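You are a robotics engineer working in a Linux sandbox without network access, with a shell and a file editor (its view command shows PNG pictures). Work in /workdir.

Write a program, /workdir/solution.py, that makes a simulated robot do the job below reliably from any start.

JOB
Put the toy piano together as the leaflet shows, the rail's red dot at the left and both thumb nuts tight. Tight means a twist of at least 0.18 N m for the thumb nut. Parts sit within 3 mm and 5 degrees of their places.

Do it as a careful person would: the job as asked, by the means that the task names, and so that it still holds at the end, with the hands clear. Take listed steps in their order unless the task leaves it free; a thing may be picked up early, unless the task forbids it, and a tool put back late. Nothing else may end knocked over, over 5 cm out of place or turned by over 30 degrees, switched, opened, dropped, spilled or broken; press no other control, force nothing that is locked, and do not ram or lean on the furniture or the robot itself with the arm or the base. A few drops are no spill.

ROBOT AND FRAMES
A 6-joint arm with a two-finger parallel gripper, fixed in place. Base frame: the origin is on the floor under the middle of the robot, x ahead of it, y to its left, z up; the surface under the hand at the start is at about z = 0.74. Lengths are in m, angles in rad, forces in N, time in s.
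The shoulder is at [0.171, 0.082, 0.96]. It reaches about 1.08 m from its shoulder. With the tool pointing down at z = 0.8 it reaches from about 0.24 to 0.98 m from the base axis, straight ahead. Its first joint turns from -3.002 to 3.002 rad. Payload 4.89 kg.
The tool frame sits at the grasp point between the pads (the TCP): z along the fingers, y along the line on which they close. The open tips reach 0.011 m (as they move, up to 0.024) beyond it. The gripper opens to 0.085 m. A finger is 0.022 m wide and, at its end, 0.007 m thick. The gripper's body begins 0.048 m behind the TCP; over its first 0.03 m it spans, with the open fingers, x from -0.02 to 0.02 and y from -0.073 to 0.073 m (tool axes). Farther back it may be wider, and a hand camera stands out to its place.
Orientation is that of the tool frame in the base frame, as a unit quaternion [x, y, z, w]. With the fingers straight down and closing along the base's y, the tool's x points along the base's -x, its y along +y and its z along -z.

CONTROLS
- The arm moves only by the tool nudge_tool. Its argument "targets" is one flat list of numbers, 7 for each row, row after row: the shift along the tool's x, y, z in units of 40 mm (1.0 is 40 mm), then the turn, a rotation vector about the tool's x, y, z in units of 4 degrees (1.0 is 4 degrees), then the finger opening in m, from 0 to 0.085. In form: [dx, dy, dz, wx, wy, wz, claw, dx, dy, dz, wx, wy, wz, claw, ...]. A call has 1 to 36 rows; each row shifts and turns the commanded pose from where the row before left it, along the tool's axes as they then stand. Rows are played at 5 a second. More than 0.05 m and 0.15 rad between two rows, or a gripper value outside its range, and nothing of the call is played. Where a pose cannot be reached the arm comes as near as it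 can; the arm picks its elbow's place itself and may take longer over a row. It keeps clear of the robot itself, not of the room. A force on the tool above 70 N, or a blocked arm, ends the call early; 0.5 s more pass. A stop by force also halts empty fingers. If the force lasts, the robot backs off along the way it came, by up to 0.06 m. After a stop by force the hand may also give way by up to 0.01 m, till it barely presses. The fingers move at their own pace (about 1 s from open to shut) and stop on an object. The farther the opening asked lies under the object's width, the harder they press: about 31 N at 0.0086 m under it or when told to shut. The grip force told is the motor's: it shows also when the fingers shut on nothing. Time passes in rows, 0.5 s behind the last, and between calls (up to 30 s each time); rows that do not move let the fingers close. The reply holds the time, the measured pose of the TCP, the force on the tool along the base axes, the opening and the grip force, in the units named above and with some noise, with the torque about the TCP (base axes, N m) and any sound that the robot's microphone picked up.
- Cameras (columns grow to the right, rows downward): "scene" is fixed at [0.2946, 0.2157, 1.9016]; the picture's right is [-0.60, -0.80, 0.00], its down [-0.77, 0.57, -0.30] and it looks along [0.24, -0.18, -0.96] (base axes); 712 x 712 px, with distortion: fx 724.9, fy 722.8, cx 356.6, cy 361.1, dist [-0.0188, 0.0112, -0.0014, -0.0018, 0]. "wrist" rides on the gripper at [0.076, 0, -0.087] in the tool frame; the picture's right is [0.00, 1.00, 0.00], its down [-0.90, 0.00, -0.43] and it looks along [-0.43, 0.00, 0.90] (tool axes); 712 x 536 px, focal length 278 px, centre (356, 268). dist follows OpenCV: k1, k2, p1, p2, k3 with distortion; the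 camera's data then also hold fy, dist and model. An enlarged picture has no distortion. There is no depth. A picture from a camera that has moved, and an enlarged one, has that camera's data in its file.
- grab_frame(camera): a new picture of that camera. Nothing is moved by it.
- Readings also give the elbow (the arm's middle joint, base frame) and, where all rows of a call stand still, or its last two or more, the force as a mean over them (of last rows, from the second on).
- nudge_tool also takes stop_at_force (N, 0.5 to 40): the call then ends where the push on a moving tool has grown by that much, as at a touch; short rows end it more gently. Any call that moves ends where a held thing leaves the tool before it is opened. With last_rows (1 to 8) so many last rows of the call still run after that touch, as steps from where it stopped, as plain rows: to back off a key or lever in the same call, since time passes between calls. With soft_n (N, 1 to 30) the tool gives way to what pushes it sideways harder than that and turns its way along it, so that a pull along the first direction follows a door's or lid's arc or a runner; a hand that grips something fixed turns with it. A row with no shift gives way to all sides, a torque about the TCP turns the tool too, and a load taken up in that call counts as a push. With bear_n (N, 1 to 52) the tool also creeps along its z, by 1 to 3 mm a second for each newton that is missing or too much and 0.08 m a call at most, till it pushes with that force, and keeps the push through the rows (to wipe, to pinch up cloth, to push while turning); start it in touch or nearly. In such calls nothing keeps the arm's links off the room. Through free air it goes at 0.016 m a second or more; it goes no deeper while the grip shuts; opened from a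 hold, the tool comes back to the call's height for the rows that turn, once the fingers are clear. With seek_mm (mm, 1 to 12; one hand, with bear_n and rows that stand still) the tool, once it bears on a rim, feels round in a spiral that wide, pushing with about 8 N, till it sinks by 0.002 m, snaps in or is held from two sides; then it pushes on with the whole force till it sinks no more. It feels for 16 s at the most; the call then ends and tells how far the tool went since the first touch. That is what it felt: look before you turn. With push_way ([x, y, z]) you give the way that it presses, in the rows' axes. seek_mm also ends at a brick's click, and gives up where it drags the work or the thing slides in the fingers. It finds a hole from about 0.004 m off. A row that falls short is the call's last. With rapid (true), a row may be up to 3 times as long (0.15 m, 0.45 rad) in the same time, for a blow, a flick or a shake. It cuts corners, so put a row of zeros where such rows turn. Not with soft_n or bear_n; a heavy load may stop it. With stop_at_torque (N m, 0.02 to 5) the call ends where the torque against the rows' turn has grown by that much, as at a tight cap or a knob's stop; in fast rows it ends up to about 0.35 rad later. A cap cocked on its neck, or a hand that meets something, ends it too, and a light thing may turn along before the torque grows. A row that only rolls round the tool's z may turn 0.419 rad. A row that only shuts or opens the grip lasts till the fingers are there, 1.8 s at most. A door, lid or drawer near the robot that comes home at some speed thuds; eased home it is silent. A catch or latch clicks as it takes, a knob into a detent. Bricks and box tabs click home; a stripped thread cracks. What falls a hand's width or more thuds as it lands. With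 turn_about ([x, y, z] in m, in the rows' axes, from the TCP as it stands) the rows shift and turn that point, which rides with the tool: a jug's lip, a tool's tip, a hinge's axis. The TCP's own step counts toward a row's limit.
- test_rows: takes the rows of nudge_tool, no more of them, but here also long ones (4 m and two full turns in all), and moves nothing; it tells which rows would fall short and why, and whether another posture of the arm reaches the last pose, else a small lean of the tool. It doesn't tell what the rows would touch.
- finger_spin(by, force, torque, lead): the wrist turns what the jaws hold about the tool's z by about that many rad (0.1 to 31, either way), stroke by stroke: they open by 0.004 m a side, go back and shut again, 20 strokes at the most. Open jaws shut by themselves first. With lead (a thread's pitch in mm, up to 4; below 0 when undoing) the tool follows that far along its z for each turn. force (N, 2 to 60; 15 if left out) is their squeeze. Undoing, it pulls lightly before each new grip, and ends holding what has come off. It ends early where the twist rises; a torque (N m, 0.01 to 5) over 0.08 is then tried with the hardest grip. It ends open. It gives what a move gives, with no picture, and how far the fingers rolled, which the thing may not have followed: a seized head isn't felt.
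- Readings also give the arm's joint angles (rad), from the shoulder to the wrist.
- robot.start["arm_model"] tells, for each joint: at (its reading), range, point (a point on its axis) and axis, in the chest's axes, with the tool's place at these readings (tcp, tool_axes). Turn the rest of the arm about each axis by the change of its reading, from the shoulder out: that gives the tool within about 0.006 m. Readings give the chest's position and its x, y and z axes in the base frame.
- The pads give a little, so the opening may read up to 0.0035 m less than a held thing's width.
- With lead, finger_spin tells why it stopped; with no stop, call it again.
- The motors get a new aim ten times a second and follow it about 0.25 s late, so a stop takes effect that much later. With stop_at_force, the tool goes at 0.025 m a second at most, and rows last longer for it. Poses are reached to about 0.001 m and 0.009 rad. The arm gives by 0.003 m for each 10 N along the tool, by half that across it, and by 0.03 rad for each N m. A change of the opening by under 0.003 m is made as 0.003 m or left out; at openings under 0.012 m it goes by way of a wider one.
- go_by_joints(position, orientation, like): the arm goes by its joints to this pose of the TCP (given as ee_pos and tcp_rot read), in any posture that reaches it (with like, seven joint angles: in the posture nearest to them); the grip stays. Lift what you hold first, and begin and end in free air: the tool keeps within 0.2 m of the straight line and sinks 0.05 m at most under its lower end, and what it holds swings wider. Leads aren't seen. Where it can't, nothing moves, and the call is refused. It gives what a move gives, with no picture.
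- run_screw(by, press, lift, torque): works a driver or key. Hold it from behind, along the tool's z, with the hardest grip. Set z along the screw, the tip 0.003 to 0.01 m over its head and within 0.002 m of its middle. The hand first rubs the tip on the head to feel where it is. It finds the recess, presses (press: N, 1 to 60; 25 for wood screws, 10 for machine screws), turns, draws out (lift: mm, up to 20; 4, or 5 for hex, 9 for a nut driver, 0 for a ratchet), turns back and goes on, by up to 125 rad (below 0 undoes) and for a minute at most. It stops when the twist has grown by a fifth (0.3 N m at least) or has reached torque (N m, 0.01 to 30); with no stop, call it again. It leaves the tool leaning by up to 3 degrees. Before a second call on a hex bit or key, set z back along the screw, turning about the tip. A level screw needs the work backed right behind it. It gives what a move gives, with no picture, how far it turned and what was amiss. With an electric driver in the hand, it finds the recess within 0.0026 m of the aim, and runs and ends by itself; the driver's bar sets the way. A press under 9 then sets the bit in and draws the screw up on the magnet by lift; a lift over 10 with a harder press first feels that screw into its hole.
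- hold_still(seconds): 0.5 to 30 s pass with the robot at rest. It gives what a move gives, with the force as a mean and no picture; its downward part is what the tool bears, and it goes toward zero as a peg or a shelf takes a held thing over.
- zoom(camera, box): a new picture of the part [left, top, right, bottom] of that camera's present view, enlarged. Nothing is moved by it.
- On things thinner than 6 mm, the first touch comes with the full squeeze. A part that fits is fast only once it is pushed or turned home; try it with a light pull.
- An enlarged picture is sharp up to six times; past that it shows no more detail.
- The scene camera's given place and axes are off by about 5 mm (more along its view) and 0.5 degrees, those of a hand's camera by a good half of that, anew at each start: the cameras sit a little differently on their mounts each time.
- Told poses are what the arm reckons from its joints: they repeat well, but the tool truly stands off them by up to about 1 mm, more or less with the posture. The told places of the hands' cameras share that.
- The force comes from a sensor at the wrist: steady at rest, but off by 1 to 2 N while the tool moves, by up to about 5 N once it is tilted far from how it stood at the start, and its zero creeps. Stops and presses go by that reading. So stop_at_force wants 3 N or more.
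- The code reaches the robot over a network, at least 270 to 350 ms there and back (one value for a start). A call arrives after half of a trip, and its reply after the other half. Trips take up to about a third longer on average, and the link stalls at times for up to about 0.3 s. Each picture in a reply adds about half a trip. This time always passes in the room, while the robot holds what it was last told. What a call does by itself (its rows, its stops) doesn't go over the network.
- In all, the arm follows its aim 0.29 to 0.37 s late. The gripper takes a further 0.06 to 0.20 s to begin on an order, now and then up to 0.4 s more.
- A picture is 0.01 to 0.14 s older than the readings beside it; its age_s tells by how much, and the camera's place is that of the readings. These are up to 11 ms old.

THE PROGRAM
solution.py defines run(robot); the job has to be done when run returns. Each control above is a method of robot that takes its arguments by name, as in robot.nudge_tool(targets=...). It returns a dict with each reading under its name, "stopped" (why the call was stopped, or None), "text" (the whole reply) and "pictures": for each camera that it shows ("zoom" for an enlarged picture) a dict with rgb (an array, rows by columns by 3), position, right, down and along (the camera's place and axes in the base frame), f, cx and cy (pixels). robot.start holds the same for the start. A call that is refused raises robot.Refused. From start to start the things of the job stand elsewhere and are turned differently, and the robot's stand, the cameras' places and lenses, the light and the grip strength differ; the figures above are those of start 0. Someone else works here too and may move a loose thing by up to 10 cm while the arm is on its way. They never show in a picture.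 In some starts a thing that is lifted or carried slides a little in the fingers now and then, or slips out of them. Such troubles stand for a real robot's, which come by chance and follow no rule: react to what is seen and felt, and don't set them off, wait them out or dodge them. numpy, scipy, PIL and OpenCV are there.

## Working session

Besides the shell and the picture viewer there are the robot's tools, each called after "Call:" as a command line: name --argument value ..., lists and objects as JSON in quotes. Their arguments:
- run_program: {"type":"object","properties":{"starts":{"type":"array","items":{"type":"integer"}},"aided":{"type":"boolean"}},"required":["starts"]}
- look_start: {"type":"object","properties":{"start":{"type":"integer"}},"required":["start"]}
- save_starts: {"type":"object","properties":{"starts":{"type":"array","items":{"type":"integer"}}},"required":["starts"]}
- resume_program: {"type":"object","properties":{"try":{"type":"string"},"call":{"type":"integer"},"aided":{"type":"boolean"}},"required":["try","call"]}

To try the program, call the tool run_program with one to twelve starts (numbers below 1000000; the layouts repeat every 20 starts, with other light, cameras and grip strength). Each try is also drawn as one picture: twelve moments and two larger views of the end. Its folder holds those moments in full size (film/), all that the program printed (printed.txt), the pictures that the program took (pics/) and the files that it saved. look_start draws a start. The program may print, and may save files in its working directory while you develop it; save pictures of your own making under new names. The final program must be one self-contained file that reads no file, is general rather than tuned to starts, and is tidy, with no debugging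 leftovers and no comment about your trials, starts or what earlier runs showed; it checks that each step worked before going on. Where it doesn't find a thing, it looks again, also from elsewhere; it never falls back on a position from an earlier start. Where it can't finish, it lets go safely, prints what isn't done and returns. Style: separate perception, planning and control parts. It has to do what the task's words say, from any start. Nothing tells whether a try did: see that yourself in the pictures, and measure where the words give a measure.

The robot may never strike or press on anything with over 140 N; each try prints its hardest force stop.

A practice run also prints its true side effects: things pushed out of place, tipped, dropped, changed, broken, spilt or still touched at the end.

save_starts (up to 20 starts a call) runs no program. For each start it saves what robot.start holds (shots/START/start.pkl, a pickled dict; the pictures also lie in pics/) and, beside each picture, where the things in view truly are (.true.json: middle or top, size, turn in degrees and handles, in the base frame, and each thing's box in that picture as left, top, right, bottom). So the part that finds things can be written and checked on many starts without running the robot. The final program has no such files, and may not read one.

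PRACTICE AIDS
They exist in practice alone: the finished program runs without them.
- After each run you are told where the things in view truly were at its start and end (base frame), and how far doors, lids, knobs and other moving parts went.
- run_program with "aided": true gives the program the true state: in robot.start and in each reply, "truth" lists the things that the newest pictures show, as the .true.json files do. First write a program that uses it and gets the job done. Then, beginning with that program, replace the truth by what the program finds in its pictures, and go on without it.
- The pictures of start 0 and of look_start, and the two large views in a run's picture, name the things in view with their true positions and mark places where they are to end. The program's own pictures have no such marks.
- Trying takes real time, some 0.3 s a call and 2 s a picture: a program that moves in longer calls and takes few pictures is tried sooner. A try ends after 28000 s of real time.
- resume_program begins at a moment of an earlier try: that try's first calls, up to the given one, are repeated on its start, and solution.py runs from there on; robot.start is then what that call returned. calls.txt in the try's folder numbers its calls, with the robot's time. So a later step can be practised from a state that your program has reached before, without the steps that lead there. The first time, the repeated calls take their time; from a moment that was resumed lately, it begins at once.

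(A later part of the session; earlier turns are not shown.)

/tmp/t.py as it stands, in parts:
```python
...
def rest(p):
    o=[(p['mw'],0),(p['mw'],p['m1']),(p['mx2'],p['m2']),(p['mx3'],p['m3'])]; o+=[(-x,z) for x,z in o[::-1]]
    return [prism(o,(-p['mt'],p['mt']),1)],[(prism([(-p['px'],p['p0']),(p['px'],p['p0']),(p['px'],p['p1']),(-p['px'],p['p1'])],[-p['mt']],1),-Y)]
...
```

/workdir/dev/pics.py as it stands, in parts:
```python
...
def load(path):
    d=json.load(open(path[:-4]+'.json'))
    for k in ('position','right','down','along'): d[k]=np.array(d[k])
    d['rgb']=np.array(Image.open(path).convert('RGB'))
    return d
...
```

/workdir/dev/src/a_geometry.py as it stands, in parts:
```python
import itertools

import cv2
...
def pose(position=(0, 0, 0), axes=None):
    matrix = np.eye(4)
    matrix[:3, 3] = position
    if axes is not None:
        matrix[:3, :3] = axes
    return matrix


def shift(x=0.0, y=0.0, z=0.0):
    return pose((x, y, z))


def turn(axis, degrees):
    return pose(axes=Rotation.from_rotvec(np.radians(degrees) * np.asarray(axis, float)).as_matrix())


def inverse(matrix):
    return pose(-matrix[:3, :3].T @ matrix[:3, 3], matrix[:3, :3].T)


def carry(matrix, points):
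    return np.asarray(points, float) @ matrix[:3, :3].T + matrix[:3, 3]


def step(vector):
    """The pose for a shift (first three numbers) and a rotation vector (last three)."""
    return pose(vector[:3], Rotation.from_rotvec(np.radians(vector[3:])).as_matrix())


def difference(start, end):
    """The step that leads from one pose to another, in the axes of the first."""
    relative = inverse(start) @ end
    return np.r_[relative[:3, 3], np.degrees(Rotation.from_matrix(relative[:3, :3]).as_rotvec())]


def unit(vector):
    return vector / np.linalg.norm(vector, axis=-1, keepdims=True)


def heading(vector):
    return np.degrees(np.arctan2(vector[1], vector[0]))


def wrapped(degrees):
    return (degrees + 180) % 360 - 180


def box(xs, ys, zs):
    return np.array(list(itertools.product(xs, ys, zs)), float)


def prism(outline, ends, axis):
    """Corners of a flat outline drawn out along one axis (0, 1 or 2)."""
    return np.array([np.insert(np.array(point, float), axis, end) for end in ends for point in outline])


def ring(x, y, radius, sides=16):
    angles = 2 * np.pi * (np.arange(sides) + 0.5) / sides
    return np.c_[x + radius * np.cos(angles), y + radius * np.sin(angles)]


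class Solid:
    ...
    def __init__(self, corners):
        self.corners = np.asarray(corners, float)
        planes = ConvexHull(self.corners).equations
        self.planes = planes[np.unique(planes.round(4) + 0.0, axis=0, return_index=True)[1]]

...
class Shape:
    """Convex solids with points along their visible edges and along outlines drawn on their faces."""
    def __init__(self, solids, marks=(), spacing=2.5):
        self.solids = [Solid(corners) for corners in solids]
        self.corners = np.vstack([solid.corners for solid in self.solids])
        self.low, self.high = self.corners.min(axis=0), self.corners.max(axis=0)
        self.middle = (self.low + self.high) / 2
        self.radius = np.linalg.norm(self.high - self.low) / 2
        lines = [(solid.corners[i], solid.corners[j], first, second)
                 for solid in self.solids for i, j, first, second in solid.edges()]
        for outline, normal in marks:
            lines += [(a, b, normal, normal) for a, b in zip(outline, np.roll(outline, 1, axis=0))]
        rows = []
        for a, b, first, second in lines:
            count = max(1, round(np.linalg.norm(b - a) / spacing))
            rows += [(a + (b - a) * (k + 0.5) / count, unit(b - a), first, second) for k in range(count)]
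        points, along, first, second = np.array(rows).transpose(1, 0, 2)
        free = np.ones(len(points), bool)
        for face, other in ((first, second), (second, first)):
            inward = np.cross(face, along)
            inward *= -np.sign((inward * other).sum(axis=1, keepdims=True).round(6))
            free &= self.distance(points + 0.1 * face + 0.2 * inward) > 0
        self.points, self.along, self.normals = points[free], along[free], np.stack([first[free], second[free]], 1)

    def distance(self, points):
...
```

```bash
cd /workdir/runs/006_start0; grep ^X printed.txt
```

```text
X cmd [0. 0. 0.] ee [0. 0. 0.] cam [0. 0. 0.] hit [0. 0.] img [-0.  0.] [-0.164, 0.506, 0.0, 1.515, 1.588, 1.644, -0.148]
X cmd [0. 0. 0.] ee [0. 0. 0.] cam [ 0.   0.  -0.1] hit [-0.  0.] img [-0.    0.01] [-0.164, 0.506, 0.0, 1.515, 1.588, 1.644, -0.148]
X cmd [0.   0.25 0.  ] ee [0. 0. 0.] cam [ 0.   0.  -0.1] hit [-0.  0.] img [0.   0.01] [-0.164, 0.506, 0.0, 1.515, 1.588, 1.644, -0.148]
X cmd [0.  0.5 0. ] ee [0. 0. 0.] cam [ 0.   0.  -0.1] hit [-0.  0.] img [0. 0.] [-0.164, 0.506, 0.0, 1.515, 1.588, 1.644, -0.148]
X cmd [0.   0.75 0.  ] ee [0. 0. 0.] cam [ 0.   0.  -0.1] hit [-0.  0.] img [0.   0.01] [-0.164, 0.506, 0.0, 1.515, 1.588, 1.644, -0.148]
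X cmd [0. 1. 0.] ee [-0.3  1.4  0. ] cam [-0.4  1.2  0. ] hit [-0.42  1.05] img [-0.21  1.47] [-0.162, 0.506, 0.0, 1.515, 1.588, 1.642, -0.147]
X cmd [0.   1.25 0.  ] ee [-0.3  1.3  0. ] cam [-0.4  1.2  0. ] hit [-0.42  1.05] img [-0.19  1.43] [-0.162, 0.506, 0.0, 1.515, 1.588, 1.642, -0.147]
X cmd [0.  1.5 0. ] ee [-0.3  1.3  0. ] cam [-0.4  1.2  0. ] hit [-0.42  1.05] img [-0.19  1.43] [-0.162, 0.506, 0.0, 1.515, 1.588, 1.642, -0.147]
X cmd [0.   1.25 0.  ] ee [-0.3  1.3  0. ] cam [-0.4  1.2  0. ] hit [-0.42  1.05] img [-0.19  1.45] [-0.162, 0.506, 0.0, 1.515, 1.588, 1.642, -0.147]
X cmd [0. 1. 0.] ee [-0.3  1.3  0. ] cam [-0.4  1.2  0. ] hit [-0.42  1.05] img [-0.2   1.43] [-0.162, 0.506, 0.0, 1.515, 1.588, 1.642, -0.147]
X cmd [0.   0.75 0.  ] ee [0.  0.1 0. ] cam [-0.1 -0.2  0.2] hit [-0.17 -0.3 ] img [ 0.02 -0.05] [-0.164, 0.506, 0.0, 1.515, 1.588, 1.644, -0.148]
X cmd [0.  0.5 0. ] ee [ 0.   0.  -0.1] cam [-0.1 -0.1  0.2] hit [-0.17 -0.2 ] img [ 0.01 -0.02] [-0.164, 0.506, 0.0, 1.515, 1.588, 1.644, -0.148]
X cmd [0.   0.25 0.  ] ee [-0.1  0.  -0.1] cam [-0.1 -0.1  0.2] hit [-0.17 -0.2 ] img [ 0.01 -0.02] [-0.164, 0.506, 0.0, 1.515, 1.588, 1.644, -0.148]
X cmd [0. 0. 0.] ee [ 0.   0.  -0.1] cam [-0.1 -0.1  0.2] hit [-0.17 -0.2 ] img [ 0.   -0.01] [-0.164, 0.506, 0.0, 1.515, 1.588, 1.644, -0.148]
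X cmd [0.3 0.  0. ] ee [ 0.   0.  -0.1] cam [-0.1 -0.1  0.2] hit [-0.17 -0.2 ] img [ 0.01 -0.02] [-0.164, 0.506, 0.0, 1.515, 1.588, 1.644, -0.148]
X cmd [0.6 0.  0. ] ee [ 0.9 -0.8  0.2] cam [ 0.7 -1.   0. ] hit [ 0.63 -1.12] img [ 0.87 -0.69] [-0.166, 0.508, 0.0, 1.511, 1.587, 1.644, -0.15]
X cmd [0.9 0.  0. ] ee [ 0.9 -0.7  0.1] cam [ 0.7 -0.9  0.1] hit [ 0.63 -1.02] img [ 0.86 -0.62] [-0.166, 0.508, 0.0, 1.511, 1.587, 1.644, -0.15]
X cmd [1.2 0.  0. ] ee [ 0.9 -0.7  0.1] cam [ 0.7 -0.9  0.1] hit [ 0.63 -1.02] img [ 0.86 -0.63] [-0.166, 0.508, 0.0, 1.511, 1.587, 1.644, -0.15]
X cmd [ 1.2 20.   0. ] ee [ 1.  20.3  0.2] cam [ 1.  20.2 -0.1] hit [ 0.93 20.1 ] img [ 1.27 -3.22] [-0.133, 0.511, 0.0, 1.506, 1.583, 1.632, -0.12]
X cmd [ 1.2 -0.   0. ] ee [ 1.3 -0.8  0.3] cam [ 1.2 -0.9  0.3] hit [ 1.2  -0.97] img [ 1.34 -0.68] [-0.166, 0.508, 0.0, 1.51, 1.587, 1.642, -0.15]
X cmd [  1.2 -20.    0. ] ee [  1.  -20.8   0.1] cam [  1.  -20.7  -0.1] hit [  0.97 -20.68] img [1.01 2.93] [-0.197, 0.508, 0.0, 1.513, 1.59, 1.655, -0.178]
X cmd [ 1.2 -0.   0. ] ee [ 1.4 -0.4  0.2] cam [ 1.2 -0.6  0. ] hit [ 1.15 -0.8 ] img [ 1.35 -0.23] [-0.164, 0.51, 0.0, 1.51, 1.587, 1.644, -0.148]
X cmd [ 1.2 -0.   0. ] ee [ 1.4 -0.5  0.2] cam [ 1.2 -0.7  0. ] hit [ 1.18 -0.82] img [ 1.4  -0.48] [-0.166, 0.51, 0.0, 1.51, 1.587, 1.644, -0.15]
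```

```bash
cd /workdir/dev/src; cat > b_models.py <<'E'


# =============================================================================
# Models of the kit and of the hand.
# Kit axes: x to the player's right, y away from the player, z up.
# =============================================================================

KEY_PITCH = 23.5
PIN_ROW = 13.0        # y of the pins under the keys' tails, and of the studs
FELT_TOP = 16.0
CHEEK_TOP = 34.0
STUD_X = 107.0
STUD_TOP = 60.0
LID_TOP = 128.0
SLOT_Y = 73.8
MAT_THICKNESS = 9.0


def hole(x, y, radius, z, normal):
    return prism(ring(x, y, radius), [z], 2), normal


def white_key(left_notch, right_notch):
    """The origin is the lower end of the hole through the tail."""
    height, half, tail = 16.8, 11.1, 5.5
    if left_notch or right_notch:
        solids = [box((-half, half), (-108.1, -65.2), (0, height)),
                  box((-tail if left_notch else -half, tail if right_notch else half), (-65.2, 11.9), (0, height))]
    else:
        solids = [box((-half, half), (-108.1, 11.9), (0, height))]
    return Shape(solids, [hole(0, 0, 2.4, height, Z), hole(0, 0, 2.4, 0, -Z), hole(0, -89, 2.4, 0, -Z)])


def sharp_key():
    sides = (-5.4, 5.4)
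    raised = prism([(-63.4, 0), (-15, 0), (-15, 27.8), (-61.4, 27.8), (-63.4, 24.2)], sides, 0)
    return Shape([raised, box(sides, (-15, 11.9), (0, 16.8))],
                 [hole(0, 0, 2.5, 16.8, Z), hole(0, 0, 2.5, 0, -Z), hole(0, -51, 2.5, 0, -Z)], spacing=1.8)


def key_rail():
    holes = [hole(x, 0, 3.6, z, normal) for x in (-STUD_X, STUD_X) for z, normal in ((13.8, Z), (0, -Z))]
    dots = [hole((k - 3.5) * KEY_PITCH, 0, 9.2, 13.8, Z) for k in range(8)]
    return Shape([box((-118.9, 118.9), (-12.9, 12.9), (0, 13.8))], holes + dots)


def thumb_nut():
    """A twelve-sided knob, its flats square to x and y, on a round boss."""
    return Shape([prism(ring(0, 0, 13.05, 12), (4.5, 15.5), 2), prism(ring(0, 0, 9, 12), (0, 4.5), 2)],
                 [hole(0, 0, 3.25, 15.5, Z), hole(0, 0, 3.25, 0, -Z)], spacing=1.6)


def music_rest():
    half = [(55, 0), (55, 62.2), (40, 71.2), (15, 76.1)]
    sheet = prism([(-48, 18), (48, 18), (48, 60), (-48, 60)], [-3], 1)
    return Shape([prism(half + [(-x, z) for x, z in half], (-3, 3), 1)], [(sheet, -Y)])


def piano_case():
    inner, outer, cheek = 95.5, 118.5, 33.7
    solids = [box((-inner, inner), (26.4, 52.5), (0, cheek)),
              box((-inner, inner), (-104, -96.8), (0, 20.8)),
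              box((-inner, inner), (-96.8, 26.4), (0, FELT_TOP)),
              box((-outer, outer), (52.5, 100.9), (0, 122.7)),
              box((-122.5, 122.5), (48.2, 103.4), (122.7, 127.5))]
    for side in (-1, 1):
        wall = [(3.3, 127.5), (10.3, 127.5), (10.3, 140.1), (5.2, 140.1), (3.3, 137.2)]
        solids += [box((side * inner, side * outer), (-104, 52.5), (0, cheek)),
                   prism([(SLOT_Y + side * y, z) for y, z in wall], (-61.2, 61.2), 0),
                   box((side * 55.8, side * 61.2), (SLOT_Y - 3.3, SLOT_Y + 3.3), (127.5, 137.2))]
    shape = Shape(solids, spacing=3.0)
    shape.keep(shape.points[:, 2] > 3)
    return shape


def case_pins():
    """The rows of pins and the studs, as obstacles."""
    rows = [box((-84.3, 84.3), (y - 2, y + 2), (FELT_TOP, top)) for y, top in ((PIN_ROW, 32.3), (-76, 28.2))]
    rows.append(box((-72.5, 49), (-40, -36), (FELT_TOP, 32.3)))
    return Shape(rows + [prism(ring(x, PIN_ROW, 3.2, 8), (CHEEK_TOP, STUD_TOP), 2) for x in (-STUD_X, STUD_X)])


SHAPES = {
    "right-notched key": white_key(False, True),
    "twin-notched key": white_key(True, True),
    "left-notched key": white_key(True, False),
    "plain key": white_key(False, False),
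    "sharp key": sharp_key(),
    "rail": key_rail(),
    "thumb nut": thumb_nut(),
    "music rest": music_rest(),
    "stand": Shape([box((-61.3, 61.3), (-10.3, 10.3), (0, 11.5))]),
    "case": piano_case(),
    "pins": case_pins(),
}

FULL_OPENING = 85.0
CAMERA_MOUNT = pose((76.4, 0, -86.9), np.array([[0, -0.9023, -0.4311], [1, 0, 0], [0, -0.4311, 0.9023]]))


def tip_reach(opening):
    """How far the fingertips stand beyond the TCP."""
    return np.sqrt(57.2 ** 2 - (opening / 2 - 5.7) ** 2) - 33.2


@functools.lru_cache(maxsize=None)
def hand_shape(opening):
    """Fingers, links, palm and camera in the tool's axes, for an opening in whole mm."""
    tip, face = tip_reach(opening), opening / 2
    pivot = np.array([face + 7.8, tip - 44])
    knuckle = np.array([np.interp(opening, (0, 22, 60, 85), values)
                        for values in ((54.5, 58.2, 61.5, 60.6), (-63, -68.6, -79, -87.1))])

    def link(start, end, radius, half_width):
        return prism(np.vstack([ring(*start, radius, 8), ring(*end, radius, 8)]), (-half_width, half_width), 0)

    finger = [box((-11, 11), (face, face + 7), (tip - 38, tip)),
              prism([(face + 7, tip - 6.5), (face + 10, tip - 6.5), (face + 13.5, tip - 11), (face + 13.5, tip - 44),
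                     (face + 7, tip - 44)], (-8, 8), 0),
              link(pivot, pivot + (16.8, -6.3), 7.8, 13.5),
              link(pivot + (16.8, -6.3), knuckle, 7.8, 13.5),
              link(pivot, (13.5, -77.2), 6.8, 19.5),
              link(knuckle, (31, -84), 9, 7)]
    body = [prism([(-15, -47), (15, -47), (42, -80), (38, -100), (-38, -100), (-42, -80)], (-19.5, 19.5), 0),
            prism(ring(0, 0, 40, 12), (-100, -290), 2),
            box((-55, -30), (-22, 22), (-122, -80))]
    camera = [prism([(88, -80), (97, -106), (73, -117), (63, -91)], (-14, 14), 1),
              prism([(70, -100), (75, -113), (37, -129), (37, -113)], (-8, 8), 1)]
    return Shape(finger + [corners * (1, -1, 1) for corners in finger] + body + camera, spacing=4.0)


class Body:
    """A shape at a pose in the robot's base frame."""

    def __init__(self, kind, where, shape=None):
        self.kind, self.pose = kind, where
        self.shape = shape or SHAPES[kind]

    @property
    def middle(self):
        return carry(self.pose, self.shape.middle)

    @property
    def corners(self):
        return carry(self.pose, self.shape.corners)

    def distance(self, points):
        return self.shape.distance(carry(inverse(self.pose), points))

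    def hides(self, eye, points, margin):
        back = inverse(self.pose)
        return self.shape.hides(carry(back, eye), carry(back, points), margin)


def hand_at(tool, opening):
    return Body("hand", tool, hand_shape(round(opening)))
E
python3 - <<'E'
s=open('a_geometry.py').read()
s=s.replace("import itertools\n","import functools\nimport itertools\n")
s=s.replace('''        self.corners = np.asarray(corners, float)
        planes = ConvexHull(self.corners).equations
''','''        hull = ConvexHull(corners)
        self.corners, planes = hull.points[hull.vertices], hull.equations
''')
s=s.replace('''        self.points, self.along, self.normals = points[free], along[free], np.stack([first[free], second[free]], 1)
''','''        self.points, self.along, self.normals = points, along, np.stack([first, second], 1)
        self.keep(free)

    def keep(self, chosen):
        self.points, self.along, self.normals = self.points[chosen], self.along[chosen], self.normals[chosen]
''')
open('a_geometry.py','w').write(s)
E
cat > d_planning.py <<'E'


# =============================================================================
# Planning: reach, clearance, routes and grips.
# =============================================================================

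class Kinematics:
    """The arm's joint model, as the robot tells it."""

    MARGIN = np.array([0.1, 0.1, 0.0, 0.25, 0.1, 0.1, 0.02])

    def __init__(self, start):
        model, chest = start["arm_model"], np.array(start["chest position"])
        self.rest = np.array(model["at"])
        self.points = 1000 * (np.array(model["point"]) + chest)
        self.axes = np.array(model["axis"], float)
        self.tool = pose(1000 * (model["tcp"] + chest), nearest_rotation(np.array(model["tool_axes"]).T))
        self.lowest, self.highest = np.array(model["range"]).T + [self.MARGIN, -self.MARGIN]

    def forward(self, joints):
        """The tool's pose and every joint's point and axis."""
        turns = Rotation.from_rotvec(self.axes * (joints - self.rest)[:, None]).as_matrix()
        chain, points, axes = np.eye(4), [], []
        for point, axis, rotation in zip(self.points, self.axes, turns):
            points.append(carry(chain, point))
            axes.append(chain[:3, :3] @ axis)
            chain = chain @ pose(point - rotation @ point, rotation)
        return chain @ self.tool, np.array(points), np.array(axes)

    def bearing(self, position):
        return heading(position - self.points[0])

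    def solve(self, tool, near=None):
        """Joint angles for a tool pose, or None. With near, the wrist's roll stays on that side of its stops."""
        joints = self.rest.copy() if near is None else near.copy()
        if near is None:
            swing = wrapped(self.bearing(tool[:3, 3]) - self.bearing(self.tool[:3, 3]))
            roll = heading(tool[:3, 1]) - heading(self.tool[:3, 1])
            joints[[0, 6]] += np.radians([swing, wrapped(swing - roll)])
        for _ in range(25):
            reached, points, axes = self.forward(joints)
            twist = Rotation.from_matrix(tool[:3, :3] @ reached[:3, :3].T).as_rotvec()
            error = np.r_[(tool[:3, 3] - reached[:3, 3]) / 400, twist]
            if np.abs(error).max() < 1e-3:
                if near is None:
                    joints[6] = np.radians(wrapped(np.degrees(joints[6])))
                return joints if ((joints >= self.lowest) & (joints <= self.highest)).all() else None
            jacobian = np.hstack([np.cross(axes, reached[:3, 3] - points) / 400, axes]).T
            change = jacobian.T @ np.linalg.solve(jacobian @ jacobian.T + 1e-3 * np.eye(6), error)
            joints += change / max(1, np.abs(change).max() / 0.5)
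        return None

    def wrist(self, joints):
        """Points along the wrist's links."""
        points = self.forward(joints)[1]
        over_tool = points[6] + 100 * unit(points[6] - self.forward(joints)[0][:3, 3])
        chain = [points[4] + 150 * unit(points[3] - points[4]), points[4], points[5], over_tool]
        return np.vstack([np.linspace(a, b, 4) for a, b in zip(chain, chain[1:])])


def gap(first, second, enough):
    """The distance between two bodies, negative where they overlap; at most enough."""
    least = enough
    for one, other in ((first, second), (second, first)):
        points = carry(inverse(other.pose) @ one.pose, one.shape.points)
        points = points[((points > other.shape.low - least) & (points < other.shape.high + least)).all(axis=1)]
        if len(points):
            least = min(least, other.shape.distance(points).min())
    return least


def clearance(body, obstacles, enough):
    least = enough
    for obstacle in obstacles:
        if np.linalg.norm(body.middle - obstacle.middle) < body.shape.radius + obstacle.shape.radius + enough:
            least = min(least, gap(body, obstacle, enough))
    return least


def between(start, end, count):
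    """Poses on the straight way from start, which is left out, to end."""
    twist = difference(start, end)[3:]
    return [pose(start[:3, 3] + t * (end[:3, 3] - start[:3, 3]), (start @ step(np.r_[0, 0, 0, t * twist]))[:3, :3])
            for t in np.arange(1, count + 1) / count]


def raised(tool, height):
    return shift(z=height) @ tool


def hanging(position, facing, lean=0.0):
    """The tool pointing down, its camera looking toward the heading facing; lean swings the fingers that way."""
    return pose(position) @ turn(Z, facing) @ turn(Y, 180 - lean)


class Router:
    """Finds the lowest way up, across and down that the joints allow and that keeps clear of things."""

    ROOM = 10.0
    WRIST_RADIUS = 62.0

    def __init__(self, kinematics):
        self.kinematics = kinematics

    def room(self, tool, opening, obstacles, load=None, enough=ROOM):
        """Clearance of the hand and of its load: a body whose pose is in the tool's axes."""
        least = clearance(hand_at(tool, opening), obstacles, enough)
        if load is not None:
            least = min(least, clearance(Body(load.kind, tool @ load.pose, load.shape), obstacles, enough))
        return least

    def wrist_clear(self, joints, obstacles):
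        points = self.kinematics.wrist(joints)
        return all(obstacle.distance(points).min() > self.WRIST_RADIUS for obstacle in obstacles)

    def reaches(self, tool, obstacles):
        joints = self.kinematics.solve(tool)
        return joints is not None and self.wrist_clear(joints, obstacles)

    def across(self, start, end, roll):
        """Poses from start to end, the wrist rolling evenly by about roll degrees."""
        bearing = self.kinematics.bearing
        swing = wrapped(bearing(end[:3, 3]) - bearing(start[:3, 3]))
        unturned = pose(end[:3, 3], (turn(Z, roll - swing) @ end)[:3, :3])
        size = difference(start, unturned)
        count = int(max(np.linalg.norm(size[:3]) / 15, np.linalg.norm(size[3:]) / 5, abs(swing - roll) / 5)) + 1
        poses = []
        for k, tool in enumerate(between(start, unturned, count), 1):
            yaw = wrapped(bearing(tool[:3, 3]) - bearing(start[:3, 3])) - roll * k / count
            poses.append(pose(tool[:3, 3], (turn(Z, yaw) @ tool)[:3, :3]))
        return poses

    def route(self, start, joints, end, opening, obstacles, load=None):
        """Legs (lists of poses) from start to end, or None."""
        goal = self.kinematics.solve(end)
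        if goal is None:
            return None
        roll = np.degrees(goal[6] - joints[6])
        low = min(start[2, 3], end[2, 3])
        for level in low + np.array([0, 15, 30, 45, 65, 90, 120, 160, 210, 270]):
            top_start, top_end = (raised(tool, max(0, level - tool[2, 3])) for tool in (start, end))
            crossing = self.across(top_start, top_end, roll)
            if any(self.room(tool, opening, obstacles, load) < self.ROOM for tool in crossing[:-1]):
                continue
            legs = [between(start, top_start, 8), crossing, between(top_end, end, 8)]
            if self.followable(legs, joints, obstacles):
                return legs
        return None

    def followable(self, legs, joints, obstacles):
        joints = np.clip(joints, self.kinematics.lowest, self.kinematics.highest)
        for tool in itertools.chain(legs[0][-1:], legs[1][1::2], legs[2][-1:]):
            joints = self.kinematics.solve(tool, joints)
            if joints is None or not self.wrist_clear(joints, obstacles):
                return False
        return True
E
python3 - <<'E'
s=open('a_geometry.py').read()
s=s.replace('''def unit(vector):''','''def nearest_rotation(matrix):
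    left, _, right = np.linalg.svd(matrix)
    return left @ right


def unit(vector):''')
open('a_geometry.py','w').write(s)
E
cat > e_control.py <<'E'


# =============================================================================
# Control: the arm, the fingers and the hand's camera.
# =============================================================================

class Arm:
    """Plays poses as rows of nudge_tool and keeps the latest readings."""

    ROW_SHIFT, ROW_TURN, CALL_ROWS = 46.0, 8.0, 36

    def __init__(self, robot):
        self.robot = robot
        self.claw = FULL_OPENING
        self.read(robot.start)

    def read(self, reply):
        self.tool = pose(1000 * np.array(reply["ee_pos"]), Rotation.from_quat(reply["tcp_rot"]).as_matrix())
        self.joints = np.array(reply["joint angles"])
        self.opening = 1000 * reply["grip_width"]
        self.force, self.torque = np.array(reply["force"]), np.array(reply["torque"])
        self.stopped = reply["stopped"]
        return reply

    def play(self, poses, claws=None, **options):
        """One row for each pose. Tells whether all rows ran."""
        claws = [self.claw] * len(poses) if claws is None else claws
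        rows = [np.r_[difference(a, b) / (40, 40, 40, 4, 4, 4), claw / 1000]
                for a, b, claw in zip([self.tool] + poses, poses, claws)]
        self.claw = claws[-1]
        for first in range(0, len(rows), self.CALL_ROWS):
            targets = np.ravel(rows[first:first + self.CALL_ROWS]).tolist()
            self.read(self.robot.nudge_tool(targets=targets, **options))
            if self.stopped:
                return False
        return True

    def paced(self, start, leg, pace):
        """Rows along a leg that speed up and slow down, at up to pace times the longest row."""
        poses = [start] + leg
        steps = np.array([difference(a, b) for a, b in zip(poses, leg)])
        effort = np.maximum(np.linalg.norm(steps[:, :3], axis=1) / self.ROW_SHIFT,
                            np.linalg.norm(steps[:, 3:], axis=1) / self.ROW_TURN) / pace
        done = np.r_[0, np.cumsum(effort + 1e-9)]
        if done[-1] < 1e-3:
            return []
        for count in itertools.count(1):
            speeds = np.minimum(1, 0.35 * np.minimum(np.arange(count) + 1, count - np.arange(count)))
            if speeds.sum() >= done[-1]:
                break
        places = np.interp(np.cumsum(speeds) / speeds.sum() * done[-1], done, np.arange(len(done)))
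        indices = np.minimum(places.astype(int), len(leg) - 1)
        return [poses[k] @ step((place - k) * steps[k]) for k, place in zip(indices, places)]

    def travel(self, legs, pace=1.0):
        rows, start = [], self.tool
        for leg in legs:
            rows += self.paced(start, leg, pace)
            start = leg[-1]
        return self.play(rows or [start])

    def move(self, target, pace=1.0):
        return self.travel([between(self.tool, target, 8)], pace)

    def settle(self, target, tolerance):
        """Corrects the pose until the TCP reads within tolerance of the target, four times at most."""
        for _ in range(4):
            error = difference(self.tool, target)
            if np.linalg.norm(error[:3]) < tolerance and np.linalg.norm(error[3:]) < tolerance:
                return True
            if not self.move(target):
                return False
        return True

    def feel(self, target, force, stride):
        """Goes straight to the target in short rows. Tells whether it got there without meeting that force."""
        size = difference(self.tool, target)
        count = int(max(np.linalg.norm(size[:3]) / stride, np.linalg.norm(size[3:]) / 2)) + 1
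        return self.play(between(self.tool, target, count), stop_at_force=force)

    def grip(self, opening):
        self.play([self.tool], [opening])

    def photograph(self, camera, region=None):
        if region is None:
            return self.robot.grab_frame(camera=camera)["pictures"][camera]
        return self.robot.zoom(camera=camera, box=[int(edge) for edge in region])["pictures"]["zoom"]
E
cd /workdir; cat > dev/build.sh <<'E'
#!/bin/bash
# build.sh [extra files...] : concatenates sources into solution.py
cd /workdir/dev
cat src/[a-e]_*.py "$@" > ../solution.py
python3 -c "import ast;ast.parse(open('/workdir/solution.py').read())"
E
chmod +x dev/build.sh; cat > dev/collect.py <<'E'

def run(robot):
    arm=Arm(robot); kin=Kinematics(robot.start); router=Router(kin)
    t=[t for t in robot.start['truth'] if 'case' in t['name']]
    if not t:
        arm.move(raised(arm.tool,100)); t=[t for t in robot.grab_frame(camera='wrist')['truth'] if 'case' in t['name']]
    t=t[0]; C=shift(t['centre'][0]*1000,t['centre'][1]*1000,749)@turn(Z,t['yaw']); face=t['yaw']+90
    case=Body('case',C)
    def go(T):
        legs=router.route(arm.tool,arm.joints,T,85,[case])
        if legs is None: print('NO ROUTE',T[:3,3]); return False
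        arm.travel(legs); e=difference(arm.tool,T)
        if np.abs(e).max()>2.5 or arm.stopped: print('off',e.round(1),arm.stopped)
        return True
    def camera_at(p,facing,lean):
        R=hanging((0,0,0),facing,lean); return pose(carry(C,p)-carry(R,CAMERA_MOUNT[:3,3]))@R
    def zoom(P):
        q=carry(inverse(arm.tool@CAMERA_MOUNT),P); u=q[:,:2]/q[:,2:]*278+[356,268]
        lo=np.maximum(u.min(0)-10,0); hi=np.minimum(u.max(0)+10,[712,536]); c=(lo+hi)/2; w=min(712,max((hi-lo)[0],(hi-lo)[1]*712/536,119)); s=np.array([w,w*536/712])
        lo=np.clip(c-s/2,0,[712,536]-s); arm.photograph('wrist',np.r_[lo,lo+s])
    go(hanging((480,-150,1230),-17,-20)); arm.photograph('wrist'); arm.photograph('scene')
    for p,f,l in (((0,-90,300),0,0),((-90,-60,290),-65,0),((0,-210,230),0,25),((90,-60,290),65,0),((0,0,300),0,-22)):
        if go(camera_at(p,face+f,l)): zoom(case.corners)
    for y,xs in ((-40,(-440,-220,0,220,440)),(-230,(440,220,0,-220,-440))):
        for x in xs:
            for lean in (0,12,24):
                if router.reaches(camera_at((x,y,330),face,lean),[case]): break
            if go(camera_at((x,y,330),face,lean)): arm.photograph('wrist')
E
dev/build.sh collect.py; python3 -c "
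import time;t=time.time()
from solution import *
print(time.time()-t,{k:len(s.points) for k,s in SHAPES.items()});t=time.time();h=hand_shape(22);print(time.time()-t,len(h.points))
import pickle
s=pickle.load(open('shots/0/start.pkl','rb'));k=Kinematics(s);t=time.time()
print(k.solve(hanging((600,25,950),0)),time.time()-t, k.solve(hanging((700,-200,1000),0,45.8)))
print([ (r,k.solve(hanging((r,0,770),0)) is not None) for r in (940,960,980,1000)])
"
```

```text
0.45635414123535156 {'right-notched key': 311, 'twin-notched key': 316, 'left-notched key': 311, 'plain key': 304, 'sharp key': 310, 'rail': 636, 'thumb nut': 284, 'music rest': 406, 'stand': 248, 'case': 1248, 'pins': 1024}
0.02820444107055664 1596
[-0.20394969  0.1862247   0.          1.87914591  2.06538837  1.57073291
 -0.20394817] 0.0011327266693115234 [-0.67189253  0.28604532  0.          2.01643142  2.98014062  1.10816266
 -0.50624106]
[(940, True), (960, True), (980, False), (1000, False)]
```

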